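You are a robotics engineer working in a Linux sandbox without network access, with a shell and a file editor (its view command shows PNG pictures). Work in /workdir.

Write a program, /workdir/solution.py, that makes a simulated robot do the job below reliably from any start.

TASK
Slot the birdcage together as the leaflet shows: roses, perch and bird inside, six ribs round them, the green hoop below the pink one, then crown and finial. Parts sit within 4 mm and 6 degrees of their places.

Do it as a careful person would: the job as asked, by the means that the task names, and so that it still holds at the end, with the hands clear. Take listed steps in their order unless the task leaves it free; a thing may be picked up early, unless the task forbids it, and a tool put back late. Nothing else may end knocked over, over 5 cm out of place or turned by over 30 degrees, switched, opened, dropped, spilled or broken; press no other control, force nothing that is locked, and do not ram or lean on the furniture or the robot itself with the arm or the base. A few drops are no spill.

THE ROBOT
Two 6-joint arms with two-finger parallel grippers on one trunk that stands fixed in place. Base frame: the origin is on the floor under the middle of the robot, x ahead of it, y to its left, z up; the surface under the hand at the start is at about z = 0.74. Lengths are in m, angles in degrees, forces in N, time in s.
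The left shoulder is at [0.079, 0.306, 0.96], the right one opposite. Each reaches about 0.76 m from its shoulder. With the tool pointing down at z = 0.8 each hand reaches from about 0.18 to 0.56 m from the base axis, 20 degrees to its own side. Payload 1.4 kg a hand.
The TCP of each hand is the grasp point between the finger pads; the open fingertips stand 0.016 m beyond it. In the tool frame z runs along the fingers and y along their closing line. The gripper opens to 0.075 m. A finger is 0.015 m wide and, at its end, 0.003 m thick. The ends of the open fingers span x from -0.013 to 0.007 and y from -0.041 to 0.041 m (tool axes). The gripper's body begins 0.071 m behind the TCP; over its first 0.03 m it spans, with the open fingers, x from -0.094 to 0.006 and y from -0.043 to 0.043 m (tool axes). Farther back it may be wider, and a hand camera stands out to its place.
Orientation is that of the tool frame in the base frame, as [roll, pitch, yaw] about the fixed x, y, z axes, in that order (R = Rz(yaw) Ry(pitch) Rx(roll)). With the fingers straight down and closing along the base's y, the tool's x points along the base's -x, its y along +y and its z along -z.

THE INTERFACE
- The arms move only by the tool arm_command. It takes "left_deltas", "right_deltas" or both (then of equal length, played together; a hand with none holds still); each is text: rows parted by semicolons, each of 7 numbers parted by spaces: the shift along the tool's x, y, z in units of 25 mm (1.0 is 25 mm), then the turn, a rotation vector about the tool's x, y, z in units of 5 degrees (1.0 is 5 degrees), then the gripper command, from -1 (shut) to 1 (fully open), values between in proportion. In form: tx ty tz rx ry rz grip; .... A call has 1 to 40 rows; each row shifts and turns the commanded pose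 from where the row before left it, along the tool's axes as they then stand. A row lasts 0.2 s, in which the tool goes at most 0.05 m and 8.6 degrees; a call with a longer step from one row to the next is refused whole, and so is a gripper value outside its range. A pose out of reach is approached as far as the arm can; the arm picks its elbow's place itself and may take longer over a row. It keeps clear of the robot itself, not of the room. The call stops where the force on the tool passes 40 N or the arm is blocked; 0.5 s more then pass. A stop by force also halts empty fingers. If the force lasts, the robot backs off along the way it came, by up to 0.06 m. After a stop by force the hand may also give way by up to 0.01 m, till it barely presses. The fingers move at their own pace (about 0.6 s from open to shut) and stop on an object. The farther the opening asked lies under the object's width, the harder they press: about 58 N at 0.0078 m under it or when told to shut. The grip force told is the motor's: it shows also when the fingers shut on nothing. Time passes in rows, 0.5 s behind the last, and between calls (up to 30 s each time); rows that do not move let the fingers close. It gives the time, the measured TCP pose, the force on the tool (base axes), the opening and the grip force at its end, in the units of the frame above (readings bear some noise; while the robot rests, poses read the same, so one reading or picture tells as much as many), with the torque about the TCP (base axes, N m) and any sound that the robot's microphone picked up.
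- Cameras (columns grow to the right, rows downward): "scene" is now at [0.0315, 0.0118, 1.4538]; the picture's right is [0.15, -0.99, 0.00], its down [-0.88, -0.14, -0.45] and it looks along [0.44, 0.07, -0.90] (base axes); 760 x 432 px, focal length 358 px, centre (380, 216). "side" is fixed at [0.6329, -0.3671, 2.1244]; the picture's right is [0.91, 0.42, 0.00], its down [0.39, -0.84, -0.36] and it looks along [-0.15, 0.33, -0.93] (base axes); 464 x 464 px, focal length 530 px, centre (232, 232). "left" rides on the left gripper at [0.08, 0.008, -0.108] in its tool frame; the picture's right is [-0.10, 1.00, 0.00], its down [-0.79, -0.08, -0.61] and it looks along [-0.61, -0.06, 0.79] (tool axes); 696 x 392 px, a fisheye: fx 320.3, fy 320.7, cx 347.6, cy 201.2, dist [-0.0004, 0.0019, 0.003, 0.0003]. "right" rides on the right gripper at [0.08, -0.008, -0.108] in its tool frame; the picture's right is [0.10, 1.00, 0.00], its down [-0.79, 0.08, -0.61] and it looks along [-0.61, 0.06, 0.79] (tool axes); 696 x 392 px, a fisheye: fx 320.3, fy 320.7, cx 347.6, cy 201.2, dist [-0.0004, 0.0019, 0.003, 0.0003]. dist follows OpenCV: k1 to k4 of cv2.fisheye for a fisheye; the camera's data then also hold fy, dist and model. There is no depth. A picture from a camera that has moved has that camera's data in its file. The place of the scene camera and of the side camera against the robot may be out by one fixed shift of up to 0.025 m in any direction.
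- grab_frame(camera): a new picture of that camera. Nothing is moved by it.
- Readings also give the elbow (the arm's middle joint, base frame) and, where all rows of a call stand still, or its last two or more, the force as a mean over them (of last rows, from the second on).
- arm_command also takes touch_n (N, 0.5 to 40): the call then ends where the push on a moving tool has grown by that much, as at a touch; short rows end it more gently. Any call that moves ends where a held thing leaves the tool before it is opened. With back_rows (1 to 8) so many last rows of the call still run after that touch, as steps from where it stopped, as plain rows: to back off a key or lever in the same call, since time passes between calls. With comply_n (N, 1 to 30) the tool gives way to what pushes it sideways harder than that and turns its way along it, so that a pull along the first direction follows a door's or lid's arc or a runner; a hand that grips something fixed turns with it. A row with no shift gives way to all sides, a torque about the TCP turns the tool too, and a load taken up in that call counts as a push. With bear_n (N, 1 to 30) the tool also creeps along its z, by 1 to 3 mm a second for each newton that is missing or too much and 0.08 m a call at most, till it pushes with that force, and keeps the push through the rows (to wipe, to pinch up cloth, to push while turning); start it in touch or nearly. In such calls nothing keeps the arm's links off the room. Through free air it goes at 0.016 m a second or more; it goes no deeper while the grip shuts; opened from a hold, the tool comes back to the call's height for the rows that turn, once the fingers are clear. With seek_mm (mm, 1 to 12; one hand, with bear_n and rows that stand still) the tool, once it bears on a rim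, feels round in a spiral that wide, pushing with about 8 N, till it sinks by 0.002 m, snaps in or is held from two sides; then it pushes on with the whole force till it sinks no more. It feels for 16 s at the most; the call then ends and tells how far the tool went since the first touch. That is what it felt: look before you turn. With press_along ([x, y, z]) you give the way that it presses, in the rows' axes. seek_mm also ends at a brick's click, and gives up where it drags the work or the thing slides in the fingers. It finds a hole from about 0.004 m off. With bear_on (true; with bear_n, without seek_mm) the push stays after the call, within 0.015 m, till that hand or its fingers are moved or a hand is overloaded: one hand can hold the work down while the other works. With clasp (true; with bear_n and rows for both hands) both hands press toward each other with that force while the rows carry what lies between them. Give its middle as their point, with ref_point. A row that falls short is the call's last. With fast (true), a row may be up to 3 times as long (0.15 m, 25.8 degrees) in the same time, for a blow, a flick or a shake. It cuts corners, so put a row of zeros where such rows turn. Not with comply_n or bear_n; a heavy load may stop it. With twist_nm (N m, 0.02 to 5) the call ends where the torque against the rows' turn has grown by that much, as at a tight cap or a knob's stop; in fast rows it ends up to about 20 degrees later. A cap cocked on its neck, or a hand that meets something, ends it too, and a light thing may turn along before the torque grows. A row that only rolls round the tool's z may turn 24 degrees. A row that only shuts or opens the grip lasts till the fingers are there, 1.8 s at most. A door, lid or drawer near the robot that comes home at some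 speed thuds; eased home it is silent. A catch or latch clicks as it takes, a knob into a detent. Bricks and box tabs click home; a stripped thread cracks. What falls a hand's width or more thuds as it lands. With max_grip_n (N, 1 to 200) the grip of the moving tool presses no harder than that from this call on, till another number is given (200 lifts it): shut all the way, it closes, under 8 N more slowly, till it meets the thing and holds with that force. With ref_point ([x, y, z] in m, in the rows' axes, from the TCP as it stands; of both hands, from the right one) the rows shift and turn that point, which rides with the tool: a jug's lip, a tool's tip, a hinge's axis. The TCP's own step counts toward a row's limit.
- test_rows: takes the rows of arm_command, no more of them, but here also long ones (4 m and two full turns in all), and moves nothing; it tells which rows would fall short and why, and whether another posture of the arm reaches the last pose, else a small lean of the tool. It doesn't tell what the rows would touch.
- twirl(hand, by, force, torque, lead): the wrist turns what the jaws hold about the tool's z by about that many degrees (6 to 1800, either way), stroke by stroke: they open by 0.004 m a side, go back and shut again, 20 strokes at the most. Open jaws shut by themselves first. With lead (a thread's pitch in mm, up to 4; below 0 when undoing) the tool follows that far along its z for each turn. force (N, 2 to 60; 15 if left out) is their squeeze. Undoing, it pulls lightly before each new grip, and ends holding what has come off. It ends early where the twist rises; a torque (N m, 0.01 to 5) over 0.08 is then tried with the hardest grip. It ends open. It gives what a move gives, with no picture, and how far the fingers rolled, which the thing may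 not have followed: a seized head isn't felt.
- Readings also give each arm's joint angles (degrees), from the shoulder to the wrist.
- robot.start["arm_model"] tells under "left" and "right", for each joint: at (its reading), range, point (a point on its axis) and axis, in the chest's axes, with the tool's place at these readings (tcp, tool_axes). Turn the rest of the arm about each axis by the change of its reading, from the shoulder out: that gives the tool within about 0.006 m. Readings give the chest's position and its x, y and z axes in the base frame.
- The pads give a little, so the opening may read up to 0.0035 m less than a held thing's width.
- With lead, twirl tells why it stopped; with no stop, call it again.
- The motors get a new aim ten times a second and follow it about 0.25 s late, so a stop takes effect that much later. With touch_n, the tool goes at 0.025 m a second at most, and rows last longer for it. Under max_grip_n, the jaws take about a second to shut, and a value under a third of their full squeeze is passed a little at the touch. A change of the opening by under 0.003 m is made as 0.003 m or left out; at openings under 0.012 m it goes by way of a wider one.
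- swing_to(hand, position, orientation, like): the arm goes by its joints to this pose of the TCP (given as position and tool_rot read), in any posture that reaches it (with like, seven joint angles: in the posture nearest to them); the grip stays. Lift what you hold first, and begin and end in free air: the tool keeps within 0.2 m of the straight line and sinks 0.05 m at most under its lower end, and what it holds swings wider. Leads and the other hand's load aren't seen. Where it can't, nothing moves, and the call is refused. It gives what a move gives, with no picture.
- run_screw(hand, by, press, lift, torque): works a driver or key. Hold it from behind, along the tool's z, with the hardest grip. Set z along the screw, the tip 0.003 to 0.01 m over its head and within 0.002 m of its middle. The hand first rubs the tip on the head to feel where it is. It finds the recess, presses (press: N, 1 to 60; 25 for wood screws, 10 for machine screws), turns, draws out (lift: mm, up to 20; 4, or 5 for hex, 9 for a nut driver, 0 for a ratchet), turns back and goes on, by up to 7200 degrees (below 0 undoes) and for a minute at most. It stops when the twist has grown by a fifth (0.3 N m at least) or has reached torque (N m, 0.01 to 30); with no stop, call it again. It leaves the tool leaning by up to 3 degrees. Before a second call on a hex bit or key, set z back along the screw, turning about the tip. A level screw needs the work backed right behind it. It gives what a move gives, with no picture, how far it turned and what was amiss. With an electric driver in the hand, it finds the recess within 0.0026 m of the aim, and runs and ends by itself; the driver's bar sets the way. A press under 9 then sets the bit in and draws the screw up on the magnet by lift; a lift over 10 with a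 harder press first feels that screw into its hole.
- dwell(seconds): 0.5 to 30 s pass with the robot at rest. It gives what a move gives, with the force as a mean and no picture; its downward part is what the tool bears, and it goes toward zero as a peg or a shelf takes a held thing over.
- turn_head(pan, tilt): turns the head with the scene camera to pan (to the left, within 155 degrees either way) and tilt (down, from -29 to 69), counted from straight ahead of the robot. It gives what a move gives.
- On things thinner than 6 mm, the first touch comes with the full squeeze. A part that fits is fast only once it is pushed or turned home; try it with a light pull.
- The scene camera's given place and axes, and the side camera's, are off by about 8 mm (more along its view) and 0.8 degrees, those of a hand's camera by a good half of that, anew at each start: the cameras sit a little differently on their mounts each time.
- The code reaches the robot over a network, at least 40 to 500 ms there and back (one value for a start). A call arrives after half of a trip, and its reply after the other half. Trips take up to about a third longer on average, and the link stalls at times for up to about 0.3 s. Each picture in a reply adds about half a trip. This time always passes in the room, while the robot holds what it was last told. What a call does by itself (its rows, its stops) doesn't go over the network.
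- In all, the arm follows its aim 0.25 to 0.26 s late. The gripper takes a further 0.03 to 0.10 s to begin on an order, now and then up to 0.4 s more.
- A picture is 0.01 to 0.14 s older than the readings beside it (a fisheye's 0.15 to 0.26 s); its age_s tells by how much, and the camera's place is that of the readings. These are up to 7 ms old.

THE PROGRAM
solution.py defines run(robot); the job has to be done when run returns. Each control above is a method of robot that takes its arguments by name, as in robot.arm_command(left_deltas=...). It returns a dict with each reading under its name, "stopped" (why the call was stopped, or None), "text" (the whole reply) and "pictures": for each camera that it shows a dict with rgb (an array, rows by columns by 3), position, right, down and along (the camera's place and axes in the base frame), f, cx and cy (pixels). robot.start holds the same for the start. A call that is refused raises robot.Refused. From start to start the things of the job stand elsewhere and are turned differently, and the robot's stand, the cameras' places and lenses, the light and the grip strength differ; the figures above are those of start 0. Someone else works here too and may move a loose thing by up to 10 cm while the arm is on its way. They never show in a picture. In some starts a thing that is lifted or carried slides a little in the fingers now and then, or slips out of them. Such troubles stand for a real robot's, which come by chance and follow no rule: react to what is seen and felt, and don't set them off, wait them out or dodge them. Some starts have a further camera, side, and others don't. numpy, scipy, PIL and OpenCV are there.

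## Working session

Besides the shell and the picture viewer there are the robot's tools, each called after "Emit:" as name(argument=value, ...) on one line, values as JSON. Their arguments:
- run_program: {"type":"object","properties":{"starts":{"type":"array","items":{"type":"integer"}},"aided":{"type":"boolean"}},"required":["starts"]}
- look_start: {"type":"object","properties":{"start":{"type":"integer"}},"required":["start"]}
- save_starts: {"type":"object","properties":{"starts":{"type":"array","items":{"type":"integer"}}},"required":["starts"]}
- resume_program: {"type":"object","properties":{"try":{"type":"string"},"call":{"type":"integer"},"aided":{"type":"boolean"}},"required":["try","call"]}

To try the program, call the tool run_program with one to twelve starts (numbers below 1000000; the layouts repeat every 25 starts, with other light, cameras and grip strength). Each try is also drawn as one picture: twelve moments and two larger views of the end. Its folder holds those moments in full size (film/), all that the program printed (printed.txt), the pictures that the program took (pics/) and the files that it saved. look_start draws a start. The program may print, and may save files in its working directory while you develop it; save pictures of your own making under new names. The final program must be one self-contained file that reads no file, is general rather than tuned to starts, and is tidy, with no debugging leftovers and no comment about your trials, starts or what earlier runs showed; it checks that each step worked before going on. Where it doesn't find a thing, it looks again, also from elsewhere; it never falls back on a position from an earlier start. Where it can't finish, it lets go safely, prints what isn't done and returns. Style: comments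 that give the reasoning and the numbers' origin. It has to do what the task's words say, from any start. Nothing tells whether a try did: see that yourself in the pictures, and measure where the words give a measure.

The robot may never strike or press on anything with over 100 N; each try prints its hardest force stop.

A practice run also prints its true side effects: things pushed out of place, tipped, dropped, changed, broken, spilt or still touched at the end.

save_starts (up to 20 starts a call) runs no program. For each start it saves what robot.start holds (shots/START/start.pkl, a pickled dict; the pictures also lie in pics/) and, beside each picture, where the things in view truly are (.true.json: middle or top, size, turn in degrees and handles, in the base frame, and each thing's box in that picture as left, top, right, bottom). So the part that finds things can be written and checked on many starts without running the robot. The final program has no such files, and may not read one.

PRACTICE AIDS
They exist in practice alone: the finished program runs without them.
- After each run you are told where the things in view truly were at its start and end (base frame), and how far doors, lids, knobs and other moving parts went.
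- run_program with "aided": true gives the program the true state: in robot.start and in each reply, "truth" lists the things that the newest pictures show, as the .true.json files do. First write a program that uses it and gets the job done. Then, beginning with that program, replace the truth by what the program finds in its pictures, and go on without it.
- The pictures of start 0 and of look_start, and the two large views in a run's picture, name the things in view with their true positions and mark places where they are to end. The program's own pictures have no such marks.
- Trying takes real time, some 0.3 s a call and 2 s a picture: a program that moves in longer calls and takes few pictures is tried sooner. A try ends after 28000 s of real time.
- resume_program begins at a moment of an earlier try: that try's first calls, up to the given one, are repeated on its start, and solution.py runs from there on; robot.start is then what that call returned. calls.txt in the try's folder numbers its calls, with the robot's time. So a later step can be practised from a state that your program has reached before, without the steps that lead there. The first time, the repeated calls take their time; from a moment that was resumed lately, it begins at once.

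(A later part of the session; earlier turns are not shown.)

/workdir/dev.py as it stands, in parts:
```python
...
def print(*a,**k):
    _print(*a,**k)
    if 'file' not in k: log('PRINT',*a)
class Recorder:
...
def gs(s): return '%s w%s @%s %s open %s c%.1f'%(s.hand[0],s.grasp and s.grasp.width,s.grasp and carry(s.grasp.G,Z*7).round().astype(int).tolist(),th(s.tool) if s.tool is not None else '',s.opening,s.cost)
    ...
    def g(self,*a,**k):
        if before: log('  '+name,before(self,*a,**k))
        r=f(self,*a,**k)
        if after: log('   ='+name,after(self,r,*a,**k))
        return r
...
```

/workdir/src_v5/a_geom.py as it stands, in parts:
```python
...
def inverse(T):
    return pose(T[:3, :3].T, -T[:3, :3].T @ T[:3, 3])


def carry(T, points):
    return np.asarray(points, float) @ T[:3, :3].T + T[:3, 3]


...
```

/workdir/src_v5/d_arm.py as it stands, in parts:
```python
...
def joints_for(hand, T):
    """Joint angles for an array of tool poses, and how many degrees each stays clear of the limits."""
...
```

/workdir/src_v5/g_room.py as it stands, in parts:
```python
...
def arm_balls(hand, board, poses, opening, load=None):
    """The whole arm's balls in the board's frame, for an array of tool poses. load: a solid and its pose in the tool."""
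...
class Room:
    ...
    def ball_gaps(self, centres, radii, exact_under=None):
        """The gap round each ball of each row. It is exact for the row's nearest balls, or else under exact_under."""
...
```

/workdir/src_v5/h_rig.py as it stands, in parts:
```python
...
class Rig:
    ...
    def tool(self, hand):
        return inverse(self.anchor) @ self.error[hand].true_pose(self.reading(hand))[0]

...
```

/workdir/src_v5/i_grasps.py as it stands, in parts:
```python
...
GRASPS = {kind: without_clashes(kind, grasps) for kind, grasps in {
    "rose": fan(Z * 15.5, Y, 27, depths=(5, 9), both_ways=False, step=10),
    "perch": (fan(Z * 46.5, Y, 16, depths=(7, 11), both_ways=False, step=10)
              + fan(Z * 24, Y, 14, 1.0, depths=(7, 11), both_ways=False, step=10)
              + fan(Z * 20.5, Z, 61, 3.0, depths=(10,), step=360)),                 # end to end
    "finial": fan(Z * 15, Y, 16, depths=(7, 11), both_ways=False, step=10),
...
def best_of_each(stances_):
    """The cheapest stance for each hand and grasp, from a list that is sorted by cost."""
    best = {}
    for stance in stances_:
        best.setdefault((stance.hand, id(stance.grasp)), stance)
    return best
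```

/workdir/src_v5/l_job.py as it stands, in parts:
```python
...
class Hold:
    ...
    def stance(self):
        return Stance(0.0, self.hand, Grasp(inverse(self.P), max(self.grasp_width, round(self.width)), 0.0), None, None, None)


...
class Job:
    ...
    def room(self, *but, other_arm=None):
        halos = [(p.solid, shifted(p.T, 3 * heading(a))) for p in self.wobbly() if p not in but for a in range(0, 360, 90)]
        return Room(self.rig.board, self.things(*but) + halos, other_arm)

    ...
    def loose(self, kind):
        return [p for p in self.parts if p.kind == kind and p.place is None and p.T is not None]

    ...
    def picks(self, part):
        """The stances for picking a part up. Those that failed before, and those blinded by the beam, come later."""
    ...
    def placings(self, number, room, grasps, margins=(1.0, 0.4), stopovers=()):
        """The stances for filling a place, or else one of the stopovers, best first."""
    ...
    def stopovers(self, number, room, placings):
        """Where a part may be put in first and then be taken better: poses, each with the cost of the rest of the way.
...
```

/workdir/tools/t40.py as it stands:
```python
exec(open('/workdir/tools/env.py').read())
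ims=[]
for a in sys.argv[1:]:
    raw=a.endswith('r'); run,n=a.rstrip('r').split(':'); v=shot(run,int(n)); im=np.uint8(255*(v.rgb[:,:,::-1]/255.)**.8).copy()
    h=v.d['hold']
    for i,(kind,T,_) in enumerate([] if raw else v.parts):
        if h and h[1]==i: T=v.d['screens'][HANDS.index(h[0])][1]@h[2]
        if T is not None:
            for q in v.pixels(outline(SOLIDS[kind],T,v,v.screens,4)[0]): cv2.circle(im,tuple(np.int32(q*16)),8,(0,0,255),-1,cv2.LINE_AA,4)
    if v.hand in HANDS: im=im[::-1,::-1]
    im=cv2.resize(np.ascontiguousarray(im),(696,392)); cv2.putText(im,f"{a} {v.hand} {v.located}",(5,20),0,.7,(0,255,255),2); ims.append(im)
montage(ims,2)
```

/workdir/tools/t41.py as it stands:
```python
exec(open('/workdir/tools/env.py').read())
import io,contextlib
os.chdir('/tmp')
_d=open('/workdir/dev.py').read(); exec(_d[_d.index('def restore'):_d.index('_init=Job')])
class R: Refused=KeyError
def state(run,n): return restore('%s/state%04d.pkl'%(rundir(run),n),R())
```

```bash
cd /workdir && cat src/g_room.py && cat tools/t46.py
```

```text
# ----------------------------------------------------------------------------------------------
# Clearance. An arm is a set of balls; what stands around is a cloud of surface points.
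# ----------------------------------------------------------------------------------------------

CAMERA_RADIUS = 22


@functools.lru_cache(256)
def gripper_balls(opening):
    """Centres in the tool's frame and radii, for the fingers, the body, the camera and its stalk."""
    balls, z = [], 14.8
    while z > -62:
        back, thick = (np.interp(-z, -FINGER[:, 0], FINGER[:, k]) for k in (1, 2))
        r = thick / 2
        count = int((FINGER_FRONT - back - thick) / max(4, 1.4 * r)) + 2
        balls += [(x, side * (opening / 2 + r), z, r)
                  for x in np.linspace(FINGER_FRONT - r, back + r, count) for side in (-1, 1)]
        z -= max(3.5, 1.3 * r)
    balls += [(x, y, -75, 16) for x in (-8, -30, -52, -76) for y in (-35, -12, 12, 35)]
    balls += [(-44, 0, z, 32) for z in (-105, -130, -155, -180)]
    balls += [(x, 0, -120, 10) for x in (0, 15, 30, 45, 60)] + [(82, y, -110, CAMERA_RADIUS) for y in (-6, 6)]
    balls = np.array(balls)
    return balls[:, :3], balls[:, 3]


OUTERMOST = np.array([[0, 0, 14, 0], [82, 0, -110, CAMERA_RADIUS], [-44, 0, -180, 32],
                      *([x, y, -75, 16] for x in (-8, -76) for y in (-35, 35))], float)


def place_all(poses, points):
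    return points @ np.swapaxes(poses[:, :3, :3], 1, 2) + poses[:, None, :3, 3]


def arm_balls(hand, board, poses, opening, load=None):
    """The whole arm's balls in the board's frame, for an array of tool poses. load: a solid and its pose in the tool."""
    points, axes, _ = chain(hand, joints_for(hand, board @ poses)[0])
    shoulder, elbow, wrist, fork = points[:, 1], points[:, 2], points[:, 3], points[:, 4]
    links = np.stack([shoulder + s * (elbow - shoulder) for s in (0.4, 0.7, 1)]
                     + [elbow + s * (wrist - elbow) for s in (0.2, 0.4, 0.6, 0.8, 1)]
                     + [fork + out * axes[:, 4] for out in (35, 62)], 1)               # the wrist's yaw motor
    centres, radii = gripper_balls(round(opening))
    if load is not None:
        skin = carry(load[1], load[0].skin(5.0))
        centres, radii = np.r_[centres, skin], np.r_[radii, np.zeros(len(skin))]
    return (np.concatenate([place_all(poses, centres), carry(inverse(board), links)], 1),
            np.r_[radii, 48, 48, 52, 48, 45, 45, 42, 42, 38, 42])


def gaps_to_arm(centres, radii, other_arm):
    """The gap from each ball of each row to another arm's balls.

    The robot refuses to bring two arms' links, which are the balls over 35 mm, within some 30 mm of each other."""
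    others, sizes = other_arm
    links, their_links = radii > 35, sizes > 35
    apart = (cdist(centres.reshape(-1, 3), others) - sizes).reshape(*centres.shape[:2], -1)
    return np.minimum(apart[..., their_links].min(-1) - 30 * links, apart[..., ~their_links].min(-1) - 8 * links) - radii


BEAM_FRONT, BEAM_Z = 165, (790, 856)      # base frame: the beam that both arms stand on, as their cameras see it
BEAM = Solid([(block([-50, BEAM_FRONT], [-450, 450], BEAM_Z), "dark")])
LEAFLET_FRONT = MAT[1] + 45               # the leaflet stands behind the mat


class Room:
    """What a hand has to keep clear of: things as (solid, pose) pairs, and perhaps the other arm's balls."""

    CUBE, CUBES, CORNER = 5, (140, 280, 70), np.array([-400, -700, -30])

    def __init__(self, board, things, other_arm=None):
        self.board, self.other_arm = board, other_arm
        self.tree = cKDTree(np.vstack([np.zeros((0, 3))] + [carry(T, solid.skin()) for solid, T in things]),
                            leafsize=32, balanced_tree=False, compact_nodes=False)
        self.field = np.zeros(self.CUBES, np.float32)         # distances from the cubes' middles, filled in as needed

    def _distance(self, points, slack=0.0):
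        return np.minimum(self.tree.query(points, eps=slack, distance_upper_bound=95)[0], 95)

    def _rough_distance(self, points):
        cubes = np.clip(((points - self.CORNER) / self.CUBE).astype(int), 0, np.array(self.CUBES) - 1)
        index = np.ravel_multi_index(np.moveaxis(cubes, -1, 0), self.CUBES)
        new = np.unique(index[self.field.flat[index] == 0])
        middles = (np.transpose(np.unravel_index(new, self.CUBES)) + 0.5) * self.CUBE + self.CORNER
        self.field.flat[new] = self._distance(middles, 0.15)
        return self.field.flat[index]

    def ball_gaps(self, centres, radii, exact_under=None):
        """The gap round each ball of each row. It is exact for the row's nearest balls, or else under exact_under."""
        gap = self._rough_distance(centres) - radii
        near = gap < (np.minimum(gap.min(1, keepdims=True), 25) if exact_under is None else exact_under) + self.CUBE
        gap[near] = self._distance(centres[near]) - radii[np.nonzero(near)[1]]
        # It does no harm if a fingertip or a load grazes the mat, so for them it counts as a little lower.
        gap = np.minimum(gap, centres[..., 2] - ground_under(centres) - radii + 2.5 * (radii < 3))
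        gap = np.minimum(gap, np.maximum(LEAFLET_FRONT - centres[..., 0], centres[..., 2] - 350) - radii)
        x, _, z = np.moveaxis(carry(self.board, centres), -1, 0)
        # The robot refuses to bring a gripper within some 13 mm of the beam; the cameras' balls hold 5 of these already.
        beam = np.hypot(np.maximum(x - BEAM_FRONT, 0), z - np.clip(z, *BEAM_Z)) - np.where(radii == CAMERA_RADIUS, 8, 13)
        gap = np.minimum(gap, beam - radii)
        return gap if self.other_arm is None or not len(gap) else np.minimum(gap, gaps_to_arm(centres, radii, self.other_arm))

    def gaps(self, centres, radii):
        """The least gap for each row of balls; gaps over 30 mm aren't told apart."""
        return np.minimum(self.ball_gaps(centres, radii).min(1), 30)

    def roughly_clear(self, poses, margin):
        """A quick first sieve for tool poses, by the gripper's outermost balls alone."""
        return self.gaps(place_all(poses, OUTERMOST[:, :3]), OUTERMOST[:, 3]) > margin

    def clearance(self, hand, poses, opening, load=None):
        """For each tool pose the least gap round the arm and its load."""
        return self.gaps(*arm_balls(hand, self.board, poses, opening, load)) if len(poses) else np.zeros(0)


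def straight(A, B, step=10.0):
    """Poses on the straight way from A to B, without A."""
    change = step_between(A, B)
    count = int(max(np.linalg.norm(change[:3]) / step, np.linalg.norm(change[3:]) / 3)) + 1
    return np.array([nudged(A, change * k / count) for k in range(1, count + 1)])


def evenly(a, b):
    """Postures at most 2 degrees apart that turn each joint evenly from a to b, without a."""
    count = int(np.abs(b - a).max() / 2) + 1
    return a + np.arange(1, count + 1)[:, None] / count * (b - a)


def grow_route(starts, goals, free):
    """Postures from one of the starts to one of the goals with free(a, b) between each two, or None.

    Two trees grow towards random postures and towards each other till they meet (RRT-Connect)."""
    trees, dice = [[[q] for q in starts], [[q] for q in goals]], np.random.default_rng(2)

    def extend(tree, target):
        route = min(tree, key=lambda r: np.abs(r[-1] - target).max())
        for q in [*evenly(route[-1], target)[5:-1:6], target]:
            if not free(route[-1], q):
                return route, False
            route = [*route, q]
            tree.append(route)
        return route, True

    for k in range(400):
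        target = starts[0] + dice.random() * (goals[0] - starts[0]) + dice.normal(0, 15 + k / 10, 6)
        one, _ = extend(trees[k % 2], np.clip(target, JOINT_LOW + 20, JOINT_HIGH - 10))
        two, met = extend(trees[1 - k % 2], one[-1])
        if met:
            rest = (one + two[-2::-1])[::-1 if k % 2 else 1]
            route = [rest.pop(0)]
            while rest:
                rest = rest[next(j for j in reversed(range(len(rest))) if j == 0 or free(route[-1], rest[j])):]
                route.append(rest.pop(0))
            return route
    return None


def find_way(room, hand, A, B, opening, load, roundabout, share=1.0):
    """A way from A to B that stays in reach and keeps its distance from everything, or None. Without
    roundabout only plain ways are tried: up or back, across, and down.

    The hand and its load keep 20 mm off and the arm's links 28, or a share of that. Near either end a ball may come
    12 mm closer than it is there, but no closer than the closest of them; further on it has to gain room steadily."""
    ends, radii = arm_balls(hand, room.board, np.array([A, B]), opening, load)
    gaps, wanted = room.ball_gaps(ends, radii, 40), np.where(radii > 25, 28, 20) * share
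    at_ends = np.maximum(gaps.min(1, keepdims=True), gaps - 12 / share ** 2) - 1.5
    least_room = min(3.0, *joints_for(hand, room.board @ np.array([A, B]))[1]) - 1
    # The hand stays over the table, away from the robot's trunk and head.
    x, _, z = carry(room.board, [A[:3, 3], B[:3, 3]]).T
    least_x, most_z = min(200, *x - 30), max(1150, *z + 30)

    def fine(way):
        x, _, z = carry(room.board, way[:, :3, 3]).T
        if joints_for(hand, room.board @ way)[1].min() < least_room or x.min() < least_x or z.max() > most_z:
            return False
        for k in range(min(4, len(way))):
            centres = arm_balls(hand, room.board, way[k::4], opening, load)[0]
            away = np.linalg.norm(centres[:, None] - ends, axis=-1)
            need = np.minimum(wanted, (at_ends + 0.25 * share * np.maximum(away - 25, 0)).min(1))
            if (room.ball_gaps(centres, radii, need) < need).any():
                return False
        return True

    def poses(postures):
        return inverse(room.board) @ chain(hand, postures)[2]

    def exits(T):
        """Postures that a straight move up or back along the fingers leads to."""
        moves = ((40, 0), (15, 40), (90, 0), (60, 60), (150, 0), (130, 70), (220, 30))
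        stops = [U for up, back in moves for U in [shifted(T, Z * up - T[:3, 2] * back)] if fine(straight(T, U))]
        return joints_for(hand, room.board @ np.array([T, *stops]))[0]

    def free(a, b):
        return fine(poses(evenly(a, b)))

    starts, goals = exits(A), exits(B)
    pairs = sorted(itertools.product(starts, goals), key=lambda p: np.abs(np.diff([starts[0], *p, goals[0]], axis=0)).max(1).sum())
    route = next((pair for pair in pairs if free(*pair)), None) or roundabout and grow_route(starts, goals, free)
    if not route:
        return find_way(room, hand, A, B, opening, load, True, 0.5) if roundabout and share == 1 else None
    return np.concatenate([straight(A, poses(route[0])), *(poses(evenly(a, b)) for a, b in zip(route, route[1:])),
                           straight(poses(route[-1]), B)])
# kinematic dry run with travel. usage: t46.py [-v] layouts...
exec(open('/workdir/tools/env.py').read())
PIC=start(0)['pictures']; BASE={h:View(PIC[h]) for h in HANDS}
class Bot:
    Refused=KeyError
    def __init__(s,st): s.T={h:read_pose(st,h) for h in HANDS}; s.w=dict.fromkeys(HANDS,75.); s.block=dict.fromkeys(HANDS,0.); s.clock=0; s.n=0; s.rows=0; s.trace=[]
    def reply(s):
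        r=dict(stopped=None,clock=s.clock)
        for h in HANDS: r.update({h+'_position':s.T[h][:3,3]/1000,h+'_tool_rot':Rotation.from_matrix(s.T[h][:3,:3]).as_euler('xyz',degrees=True),h+'_grip_width':s.w[h]/1000,h+'_wrist_force':[0,0,1]})
        return r
    def arm_command(s,**k):
        h='left' if 'left_deltas' in k else 'right'; rows=np.array([x.split() for x in k[h+'_deltas'].split(';')],float)
        for r in rows:
            assert np.linalg.norm(r[:3])*25<50 and np.linalg.norm(r[3:6])*5<8.6
            s.T[h]=s.T[h]@pose(turn(r[3:6]*5),r[:3]*25); s.w[h]=max((r[6]+1)*37.5,s.block[h]); s.trace.append((h,s.T[h]))
            if joints_for(h,s.T[h])[1]<-1: print('  OUT OF REACH',h,joints_for(h,s.T[h]))
        s.clock+=.2*len(rows)+.8; s.n+=1; s.rows+=len(rows); return s.reply()
class NoError:
    last_joints=np.zeros(6)
    def true_pose(s,r): return r,np.eye(6)
    def reading_for(s,T): return T
    def moved_to(s,r): pass
class FakeRig(Rig):
    def __init__(s,n,board):
        s.robot=Bot(start(n)); s.reply=s.robot.reply(); s.board=s.anchor=board; s.blocked=False; s.floor=np.eye(4); s.error={h:NoError() for h in HANDS}; s.mount=MOUNT; s.aim={h:s.reading(h) for h in HANDS}; s.asked=dict.fromkeys(HANDS,WIDEST); s.pics=0
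    def look(s,h,things=()):
        v=copy.copy(BASE[h]); s._expect(h,v); v.located=True; s.pics+=1; return v
def levelled(k,T): return at_rest(k,T,T[:3,3]+Z*100)
def gs(s): return '%s w%d @%s %s o%d c%.1f'%(s.hand[0],s.grasp.width,str(carry(s.grasp.G,Z*7).round().astype(int).tolist()).replace(' ',''),th(s.tool),s.opening,s.cost)
_fw=find_way; _gr=grow_route
def grow_route(*a):
    t=time.time(); r=_gr(*a); print('[RRT %s %s %.0fs]'%(r and len(r),r and round(np.abs(np.diff(r,axis=0)).max(1).sum()),time.time()-t),end=' '); return r
def find_way(*a):
    if len(a)==8: print('[HALF]',end=' ')
    return _fw(*a)
class Dry(Job):
    def __init__(s,n):
        d=pickle.load(open('/workdir/layouts/%d.pkl'%n,'rb')); s.rig=FakeRig(n,d['board']); s.hold=None; s.failed=[]; s.audit_due=False; s.parts=[Part(k) for k,_ in PLACES]; s.n=n; s.last=None; s.t0=time.time()
        for k,T in d['parts']+[('rib',T) for T in IN_RACK]+list(ON_RAILS.items()): s.lost(k)[0].T=levelled(k,T)
        for h in HANDS: s.park(h)
    def sight(s,p,v): p.T=levelled(p.kind,p.T); return True
    def refit(s,p,*a): return Fit(p.T,np.eye(6),.9,100,.9)
    def follow_cage(s,v): pass
    def measure(s,*w):
        h=s.hold; g=s.rig; T=g.tool(h.hand)@h.P
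        if s.goal is not None and T[2,3]<s.goal: g.robot.T[h.hand]=shifted(g.robot.T[h.hand],Z*(s.goal-T[2,3])); g.reply=g.robot.reply(); g.aim[h.hand]=g.reading(h.hand)
        s.things(); return [s.look(c) for c in (h.hand,*w)]
    goal=None
    def close_on(s,p,st): s.rig.robot.block[st.hand]=st.grasp.width; h=Job.close_on(s,p,st); s.rig.robot.block[OTHER[st.hand]]=0; return h
    def let_go(s,st): s.rig.robot.block[st.hand]=0; Job.let_go(s,st)
    def fetch(s,n):
        if n!=s.last: print('\n%d %s t%d/%ds:'%(s.n,PLACES[n][0][:6],s.rig.robot.clock,time.time()-s.t0),end=' '); s.last=n
        Job.fetch(s,n)
    def pick(s,p,st): print('PICK',p.kind[0],gs(st),end=' '); Job.pick(s,p,st)
    def hand_over(s,m): print('-> meet %.1f'%m.cost,th(m.giver_tool),gs(m.taker),end=' '); Job.hand_over(s,m)
    def set_down(s,st): print('-> down',th(st.tool),end=' '); Job.set_down(s,st)
    def insert(s,n,st):
        print('-> in',th(st.tool),'o%d c%.1f'%(st.opening,st.cost),end=' '); s.goal=s.target(n)[2,3]
        try: Job.insert(s,n,st)
        finally: s.goal=None
    def watch(s,*a):
        r=Job.watch(s,*a)
        if not r: print('[NO WATCH]',end=' ')
        return r
    def search(s,kind=None,earlier=()): raise SystemExit('search')
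    def regain(s):
        s.tr=getattr(s,'tr',0)+1; Job.regain(s)
        if s.tr>6: raise SystemExit('too many')
def fit_solid(solid,T,*a,**k): return Fit(T,np.eye(6),.9,100,.9)
if __name__=='__main__':
  for n in [int(a) for a in sys.argv[1:] if a.isdigit()]:
    J=Dry(n)
    try: J.assemble(); J.finish()
    except SystemExit as e: print(e)
    b=J.rig.robot; print('\n%d DONE %d/15 clock %d calls %d rows %d pics %d cpu %d'%(n,sum(p.place is not None for p in J.parts),b.clock,b.n,b.rows,J.rig.pics,time.time()-J.t0),flush=True)
```

```bash
cd /workdir && export OMP_NUM_THREADS=1 OPENBLAS_NUM_THREADS=1 && cat > tools/t64.py <<'EOF'
exec(open('/workdir/tools/t41.py').read().split('if __name__')[0])
number=2; kind='rose'
def why(J,room,s):
    c,r=arm_balls(s.hand,room.board,s.tool[None],s.opening); g=room.ball_gaps(c,r,40)[0]; k=np.argsort(g)[:3]
    print(gs(s),'reach',joints_for(s.hand,room.board@s.tool)[1].round(1),[(carry(inverse(s.tool),c[0,j]).round().tolist(),round(r[j]),round(g[j],1)) for j in k], 'cam z',carry(s.tool,[82,0,-110])[2].round(1))
J=state('18s51',69); room=J.room(); pl=J.placings(number,room,GRASPS[kind]); why(J,room,pl[0])
J=state('18s51',90); hold=J.hold; room=J.room(hold.part); held=hold.stance(); why(J,room,J.placings(number,room,[held.grasp],[0.4])[2])
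J=state('18s51',270); number=5; kind='rib'; room=J.room(); pl=J.placings(number,room,GRASPS[kind]); st=J.stopovers(number,room,pl)
part=J.loose(kind)[0]; 
part=max(J.loose(kind),key=lambda p:p.T[1,3]); picks=J.picks(part); g=[s.grasp for s in best_of_each(picks).values()][:60]
for s in J.placings(number,room,g,stopovers=st)[:10]: why(J,room,s)
EOF
python tools/t64.py; sed -n 1,75p src/d_arm.py
```

```text
r w27 @[-2, 0, 15] 60/60/r-9 open 45 c1.9 reach 44.5 [([82.0, 6.0, -110.0], 22, np.float64(5.9)), ([82.0, -6.0, -110.0], 22, np.float64(5.9)), ([5.0, -24.0, 15.0], 1, np.float64(6.0))] cam z 27.9
r w27 @[-3, 0, 16] 62/59/r-9 open 45 c6.5 reach 42.4 [([82.0, 6.0, -110.0], 22, np.float64(1.0)), ([82.0, -6.0, -110.0], 22, np.float64(1.3)), ([5.0, 24.0, 15.0], 1, np.float64(6.6))] cam z 23.1
l w4 @[-5, 0, 115] 30/-90/r-5 open 22.0 c9.0 reach 17.3 [([82.0, 6.0, -110.0], 22, np.float64(4.5)), ([82.0, -6.0, -110.0], 22, np.float64(10.4)), ([60.0, -0.0, -120.0], 10, np.float64(38.7))] cam z 200.4
l w4 @[-34, 0, 144] 45/-90/r-7 open 22.0 c14.5 reach 28.6 [([82.0, 6.0, -110.0], 22, np.float64(4.8)), ([82.0, -6.0, -110.0], 22, np.float64(10.1)), ([60.0, -0.0, -120.0], 10, np.float64(32.0))] cam z 193.8
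l w4 @[-32, 0, 149] 45/-90/r-7 open 22.0 c14.9 reach 28.1 [([82.0, 6.0, -110.0], 22, np.float64(9.6)), ([82.0, -6.0, -110.0], 22, np.float64(15.2)), ([60.0, -0.0, -120.0], 10, np.float64(37.1))] cam z 199.3


# ----------------------------------------------------------------------------------------------
# The arms. Link lengths are those of robot.start["arm_model"]; poses here are in the base frame.
# Joints: azimuth, shoulder, elbow, wrist pitch, wrist yaw, roll.
# ----------------------------------------------------------------------------------------------

HANDS = ("left", "right")
OTHER = {"left": "right", "right": "left"}
SHOULDER = {"left": np.array([60.0, 300, 960]), "right": np.array([60.0, -300, 960])}
SHOULDER_OUT, UPPER_ARM, WRIST_LINK = 20, 264, 74
FOREARM, FOREARM_BEND = np.hypot(245, 60), np.arctan2(60, 245)
WRIST_TO_TCP = np.array([44, 0, 166.3])
JOINT_LOW = np.array([-140, -88, 14, -88, -88, -118.0])   # an elbow under 14 degrees is past stretched
JOINT_HIGH = np.array([140, 118, 175, 88, 88, 118.0])


def about(axis, radians):
    """Rotation matrices about one coordinate axis, for an array of angles."""
    c, s = np.cos(radians), np.sin(radians)
    i, j = (axis + 1) % 3, (axis + 2) % 3
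    R = np.zeros(np.shape(radians) + (3, 3))
    R[..., axis, axis], R[..., i, i], R[..., j, j], R[..., j, i], R[..., i, j] = 1, c, c, s, -s
    return R


def joints_for(hand, T):
    """Joint angles for an array of tool poses, and how many degrees each stays clear of the limits."""
    R, wrist = T[..., :3, :3], T[..., :3, 3] - T[..., :3, :3] @ WRIST_TO_TCP - SHOULDER[hand]
    azimuth = np.arctan2(wrist[..., 1], wrist[..., 0])
    R = about(2, -azimuth) @ R
    yaw, pitch = np.arcsin(np.clip(R[..., 1, 2], -1, 1)), np.arctan2(-R[..., 2, 2], R[..., 0, 2])
    out = np.hypot(wrist[..., 0], wrist[..., 1]) - SHOULDER_OUT - WRIST_LINK * np.cos(pitch)
    up = wrist[..., 2] + WRIST_LINK * np.sin(pitch)
    span = np.hypot(out, up)
    inner = np.arccos(np.clip((UPPER_ARM ** 2 + FOREARM ** 2 - span ** 2) / (2 * UPPER_ARM * FOREARM), -1, 1))
    shoulder = np.arctan2(out, up) - np.arctan2(FOREARM * np.sin(inner), UPPER_ARM - FOREARM * np.cos(inner))
    elbow = np.pi - inner + FOREARM_BEND
    rest = about(1, -np.pi / 2) @ about(2, -yaw) @ about(1, -pitch) @ R
    q = np.degrees(np.stack([azimuth, shoulder, elbow, pitch - shoulder - elbow + np.pi / 2, yaw,
                             np.arctan2(rest[..., 1, 0], rest[..., 0, 0])], -1))
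    room = np.minimum(q - JOINT_LOW, JOINT_HIGH - q)
    room[..., 2] -= 15 * (q[..., 2] < 60)                 # near full stretch a few mm cost many degrees
    return q, room.min(-1)


def chain(hand, joints):
    """For an array of postures: a point on each joint's axis, the axes, and the tool's pose."""
    q = np.moveaxis(np.radians(joints), -1, 0)
    slope, pitch = q[1] + q[2] - np.pi / 2 - FOREARM_BEND, q[1] + q[2] + q[3] - np.pi / 2
    plane = about(2, q[0])
    falls = np.stack([0 * slope, 0 * slope, q[1] - np.pi / 2, slope, pitch, pitch], -1)
    links = about(1, falls)[..., 0] * np.array([0, SHOULDER_OUT, UPPER_ARM, FOREARM, WRIST_LINK, 0])[:, None]
    points = SHOULDER[hand] + np.cumsum(links, -2) @ np.swapaxes(plane, -1, -2)
    wrist = plane @ about(1, pitch)
    T = np.zeros(np.shape(pitch) + (4, 4))
    T[..., :3, :3] = wrist @ about(2, q[4]) @ about(1, np.pi / 2) @ about(2, q[5])
    T[..., :3, 3], T[..., 3, 3] = points[..., 5, :] + T[..., :3, :3] @ WRIST_TO_TCP, 1
    axes = np.stack([plane[..., 2], plane[..., 1], plane[..., 1], plane[..., 1], wrist[..., 2], T[..., :3, 2]], -2)
    return points, axes, T


def tool_turn(towards, tilt, roll=0.0):
    """The tool leaning from straight down towards a heading, its camera behind and below when roll is 0."""
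    return turn(Z * towards) @ turn(-Y * tilt) @ turn(Y * 180) @ turn(Z * roll)


class ArmError:
    """Learns, from located pictures, how far the true tool pose lies from the one that the motors tell.

    A Gaussian process in the base frame: joint offsets, sag under gravity and a shift of the whole board explain
    most of it; a part that is smooth in the posture and a part that fades with travel take the rest."""

    def __init__(self, hand, read):
        self.hand, self.sights, self.solved = hand, [], None
```

```bash
cd /workdir && export OMP_NUM_THREADS=1 OPENBLAS_NUM_THREADS=1 && cat src/j_find.py && grep -E "shot" runs/018_start51/log.txt | tail -32 | cut -c7-60 | sed 's/  */ /g' | tr '\n' ';' && python tools/t40.py 18s51:100 18s51:101 18s51:102 18s51:103
```

```text
# ----------------------------------------------------------------------------------------------
# Finding loose parts: patches of a part's colour, then every way that it can lie, then its outline
# ----------------------------------------------------------------------------------------------

MAIN_COLOUR = {"rose": "rose", "perch": "gold", "bird": "blue", "rib": "white", "green hoop": "green",
               "pink hoop": "pink", "crown": "gold", "finial": "white"}

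# The turns in which each shape comes to rest on a level top. The bird's round body lets it roll a long way over.
RESTS = {"rose": [Y * 0, Y * 61, Y * 145], "perch": [Y * 91, Y * 180], "finial": [Y * 0, Y * 90], "crown": [Y * 0],
         "bird": [X * side * roll for side in (-1, 1) for roll in (76, 90, 105, 120, 135)] + [Y * -46, Y * -160],
         "rib": [X * -90, X * 90], "green hoop": [Y * 0], "pink hoop": [Y * 0]}
PEG_DEPTH = {"rose": 8, "perch": 10, "bird": 8, "finial": 8}

Sighting = collections.namedtuple("Sighting", "score T covariance")
CONVINCING = 0.62       # a part in plain view scores 0.7 to 0.9, a patch that only has its colour under 0.6


def evidence(view, pixels, colours, known, depth=0.0):
    """For each colour, from 0 to 1: how far these pixels show it rather than what is known to be there.

    Where something known stands nearer than depth, or an arm is in the way, nothing can be told: 0.4."""
    eye, rays, rgb = view.T[:3, 3], view.rays(pixels), sample(view.balanced, pixels)
    ground = view.on_level(pixels, 0)
    expected = np.where(in_box(ground, MAT), COLOUR_NAMES.index("mat"), COLOUR_NAMES.index("wood"))
    nearest = np.full(len(rays), np.inf)
    for solid, T in [*known, *view.screens]:
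        distance, colour = solid.cast(T, eye, rays)
        expected, nearest = np.where(distance < nearest, colour, expected), np.minimum(distance, nearest)
    blind = (nearest < depth) | ~view.shows(pixels) | behind_balls(eye, rays, np.inf, view.arms)
    usual = likeness(rgb, expected)
    return [np.where(blind, 0.4, (likeness(rgb, c) + 0.04) / (likeness(rgb, c) + usual + 0.16)) for c in colours]


def patches(view, kind, known):
    """The middles of the patches on the table that have a part's colour and about its size, largest first."""
    solid, colour = SOLIDS[kind], COLOUR_NAMES.index(MAIN_COLOUR[kind])
    v, u = np.nonzero(likeness(cv2.GaussianBlur(view.balanced, (0, 0), 0.8), colour) > 0.4)
    ground = view.on_level(np.c_[u, v], 10)
    keep = in_box(ground, (TABLE_FRONT - 30, LEAFLET_FRONT, -650, 650))
    keep[keep] = evidence(view, np.c_[u, v][keep], [colour], known)[0] > 0.6
    mask = np.zeros((view.height, view.width), np.uint8)
    mask[v[keep], u[keep]] = 1
    mask = cv2.morphologyEx(cv2.morphologyEx(mask, cv2.MORPH_OPEN, np.ones((2, 2))), cv2.MORPH_CLOSE, np.ones((5, 5)))
    _, _, stats, middles = cv2.connectedComponentsWithStats(mask)
    mm = np.linalg.norm(view.on_level(middles[1:], 10) - view.T[:3, 3], axis=1) / view.f[0]
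    share = stats[1:, 4] * mm ** 2 / (len(solid.skin()) * 2.5 ** 2 / 5)       # a shape shows about a fifth of its skin
    fits = (share > 0.15) & (share < 6) & (mm < 2.6) & (stats[1:, 4] > 12)
    return middles[1:][fits][np.argsort(-share[fits])]


def rest_poses(kind, view, pixel):
    """Every way in which a part can lie with its middle seen at this pixel, and whether the ground there is level."""
    solid, eye, ray = SOLIDS[kind], view.T[:3, 3], view.rays(pixel)
    large, level = solid.radius > 50, 0.0
    for _ in range(2):
        spot = view.on_level(pixel, level + (3 if large else 12))
        around = support_under(spot + solid.radius * np.outer([0.3, 0.6, 0.9], heading(np.arange(0, 360, 10))).reshape(-1, 3))
        level = np.percentile(around, 96 if large else 50)
    poses = []
    for rest in RESTS[kind]:
        standing = kind in ROUND and rest[1] % 180 == 0
        height = -((solid.all_corners - solid.middle) @ turn(rest)[2]).min()
        middle = eye + ray * (level + height - eye[2]) / ray[2]
        for yaw in range(0, 1 if standing else 180 if "hoop" in kind else 360, 6 if large else 15):
            R = turn(Z * yaw) @ turn(rest)
            poses.append(pose(R, middle - R @ solid.middle))
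    return np.array(poses), np.ptp(around) == 0


def in_holes(kind, view, pixel):
    """The poses of a part that stands with its peg in one of the strip's holes and is seen at this pixel."""
    holes = [hole for hole in STRIP_HOLES if kind in PEG_DEPTH
             and np.linalg.norm(view.on_level(pixel, STRIP_TOP + SOLIDS[kind].middle[2]) - hole - SOLIDS[kind].middle) < 14]
    return [pose(turn(Z * yaw), hole) for hole in holes for yaw in range(0, 1 if kind in ROUND else 360, 15)]


class Cutout:
    """The evidence round one pixel on a coarse raster, against which a part's filled outline is scored."""

    def __init__(self, view, kind, pixel, known):
        self.view, self.solid, self.pixel = view, SOLIDS[kind], pixel
        distance = np.linalg.norm(view.on_level(pixel, 10) - view.T[:3, 3])
        cell = 2.0 if self.solid.radius > 50 else 1.2                          # mm
        self.step, self.half = cell * view.f[0] / distance, int(1.3 * self.solid.radius / cell) + 5
        self.slack, self.weight = int(0.6 * self.solid.radius / cell), 1 / distance
        grid = np.mgrid[-self.half - self.slack:self.half + self.slack + 1, -self.half - self.slack:self.half + self.slack + 1]
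        self.main = COLOUR_NAMES.index(MAIN_COLOUR[kind])
        self.colours = sorted(set(self.solid.colours))
        maps = evidence(view, pixel + self.step * grid[::-1].reshape(2, -1).T, self.colours, known, distance - 25)
        self.maps = {c: m.reshape(grid[0].shape).astype(np.float32) for c, m in zip(self.colours, maps)}

    def score(self, T, slide=True):
        """How well the part at T covers the evidence, 0 to 1, and T slid along the ground to where it does so best."""
        solid, size = self.solid, 2 * self.half + 1
        spots = (self.view.pixels(carry(T, solid.all_corners)) - self.pixel) / self.step + self.half
        pieces = np.split(np.int32(spots * 8), np.cumsum([len(c) for c in solid.corners])[:-1])
        label = np.zeros((size, size), np.uint8)
        for k in np.argsort(-np.linalg.norm(carry(T, solid.middles) - self.view.T[:3, 3], axis=1)):
            cv2.fillConvexPoly(label, cv2.convexHull(pieces[k]), int(solid.colours[k]) + 1, shift=3)
        rim = (cv2.dilate(label, np.ones((7, 7), np.uint8)) > 0) & (label == 0)
        i = j = self.slack
        if slide:
            stencil = np.float32(label == self.main + 1) - 0.5 * np.float32(rim)
            j, i = cv2.minMaxLoc(cv2.matchTemplate(self.maps[self.main], stencil, cv2.TM_CCORR))[3]
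        maps = {c: m[i:i + size, j:j + size] for c, m in self.maps.items()}
        # The small pieces of another colour tell which way a part points, so they count double.
        weights = {c: (label == c + 1) * (1 if c == self.main else 2) for c in self.colours}
        score = (sum(np.sum(weights[c] * maps[c]) for c in self.colours)
                 / (sum(map(np.sum, weights.values())) + np.sum(np.maximum(maps[self.main][rim] - 0.3, 0)) + 1))
        height = carry(T, solid.middle)[2]
        there = self.view.on_level(self.pixel + self.step * np.array([[j - self.slack, i - self.slack], [0, 0]]), height)
        return score, shifted(T, there[0] - there[1])


def about_middle(solid, T, mm, degrees):
    """A covariance given about a part's middle, told about its origin."""
    return spread_at(spread_of(mm, degrees), -T[:3, :3] @ solid.middle)


def seen_by(views, point):
    return [view for view in views if unhidden(view, point[None], view.screens, 25)[0]]


def sight_at(views, kind, pixel, known, hunches=()):
    """The likeliest pose of a part at a pixel of the first view, judged in all. hunches: poses it is thought to have."""
    solid, view = SOLIDS[kind], views[0]
    cutout, (poses, level) = Cutout(view, kind, pixel, known), rest_poses(kind, view, pixel)
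    trials = [(*cutout.score(T), 0.5 if level else 3.0) for T in poses]
    trials += [(*cutout.score(T, False), 0.3) for T in in_holes(kind, view, pixel)]
    trials = [t for t in sorted(trials, key=lambda t: -t[0])[:24] if t[0] > 0.3]
    if not trials and not hunches:
        return Sighting(0.0, None, None)
    middle = carry(hunches[0] if hunches else trials[0][1], solid.middle)
    others = [Cutout(v, kind, v.pixels(middle), known) for v in seen_by(views[1:], middle)[:2]]

    def joint(score, T):
        return np.average([score] + [c.score(T, False)[0] for c in others], weights=[c.weight for c in (cutout, *others)])

    chosen = []
    for _, T, give in sorted(trials, key=lambda t: -joint(*t[:2])):
        if len(chosen) < 4 and all(difference(kind, T, U)[1] > 25 or g != give for U, g in chosen):
            chosen.append((T, give))
    found = []
    for T, give in [*chosen, *((T, 1.0) for T in hunches)]:
        tip = 8 if kind == "bird" or give > 1 else 2.5
        fit = fit_solid(solid, T, about_middle(solid, T, [3, 3, give], [tip, tip, 8]),
                        [c.view for c in (cutout, *others)], known, tries=500)
        found.append(Sighting((fit.support + joint(cutout.score(fit.T, False)[0], fit.T)) / 2, fit.T, fit.covariance))
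    return max(found, key=lambda s: s.score)


def sightings(views, kind, known, wanted):
    """Up to so many parts of a kind that the views show and that aren't among the known things."""
    spots = [(np.linalg.norm(view.on_level(pixel, 10) - view.T[:3, 3]), k, pixel)
             for k, view in enumerate(views) for pixel in patches(view, kind, known)[:6]]
    found = []
    for _, k, pixel in sorted(spots, key=lambda s: s[0]):
        middles = [carry(s.T, SOLIDS[kind].middle) for s in found]
        if any(np.linalg.norm(views[k].on_level(pixel, m[2]) - m) < SOLIDS[kind].radius for m in middles):
            continue
        sighting = sight_at([views[k], *views[:k], *views[k + 1:]], kind, pixel, known)
        if sighting.score > CONVINCING and all(difference(kind, sighting.T, s.T)[0] > 15 for s in found):
            found.append(sighting)
        if sum(s.score > CONVINCING + 0.15 for s in found) >= wanted:
            break
    return sorted(found, key=lambda s: -s.score)[:wanted]


def difference(kind, A, B):
    """How many mm and degrees lie between two poses of a part, not counting turns that leave it the same."""
    middle = SOLIDS[kind].middle
    apart = np.linalg.norm(carry(A, middle) - carry(B, middle))
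    if kind in ROUND:
        return apart, angle_between(A[:3, 2], B[:3, 2])
    return apart, min(np.linalg.norm(step_between(A, B @ twin)[3:]) for twin in twins(kind))
 #268 shot 96 l [-1. -1. -0.3 -0. -0. 0. ] ; #270 shot 97 r [ 0. -0.1 0. 0.1 -0. -0. ] ; #272 shot 98 l [-0. 1.4 0.6 0. -0.1 0.2] ; #276 shot 99 l [-0.1 -0.5 -0.5 -0. 0. -0.1] ; #278 shot 100 l [1.2 1.3 0.1 0.1 0. 0.2] ; #282 shot 101 l [-0.9 -2.2 -0.7 0.1 -0.1 -0.2] ; #284 shot 102 l [-0.9 0.3 0.1 0. 0.2 0.3] ; #286 shot 103 r [-0.7 1. 0. 0.2 -0.1 0.2] ; #287 shot 104 l [-0. -0.1 -0.3 0.1 0.1 -0.2] ; #288 shot 105 r [ 0. -0. 0.2 -0. -0. -0. ] ; #289 shot 106 l [ 0. -0.1 -0. 0. 0. -0. ] ; #290 shot 107 r [ 0. -0. 0.1 0. -0. -0. ] ; #291 shot 108 l [ 0. -0. 0. 0. 0. -0.] ; #292 shot 109 r [ 0. -0. 0.1 -0. -0. -0. ] ; #293 shot 110 l [ 0. -0. 0. 0. 0. -0.] ; #294 shot 111 r [ 0. -0. 0.1 -0. -0. -0. ] ; #295 shot 112 l [ 0. -0. 0. 0. 0. -0.] ; #296 shot 113 r [ 0. -0. 0. 0. -0. -0.] ; #297 shot 114 l [-0. -0. 0. 0. 0. -0.] ; #298 shot 115 r [ 0. -0. 0. -0. -0. -0.] ; #299 shot 116 l [-0. -0. 0. 0. 0. -0.] ; #300 shot 117 r [ 0. -0. 0. 0. -0. -0.] ; #301 shot 118 l [-0. -0. 0. 0. -0. -0.] ; #302 shot 119 r [ 0. -0. 0. 0. -0. -0.] ; #303 shot 120 l [-0. -0. 0. 0. -0. -0.] ; #304 shot 121 r [ 0. -0. 0. 0. -0. -0.] ; #305 shot 122 l [-0. -0. 0. 0. -0. -0.] ; #306 shot 123 r [ 0. -0. 0. 0. -0. -0.] ; #307 shot 124 l [-0. -0. 0. 0. -0. -0.] ; #308 shot 125 r [ 0. -0. 0. -0. -0. -0.] ; #309 shot 126 l [-0. -0. 0. -0. -0. -0.] ; #310 shot 127 r [ 0. -0. 0. 0. -0. -0.] ;
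```

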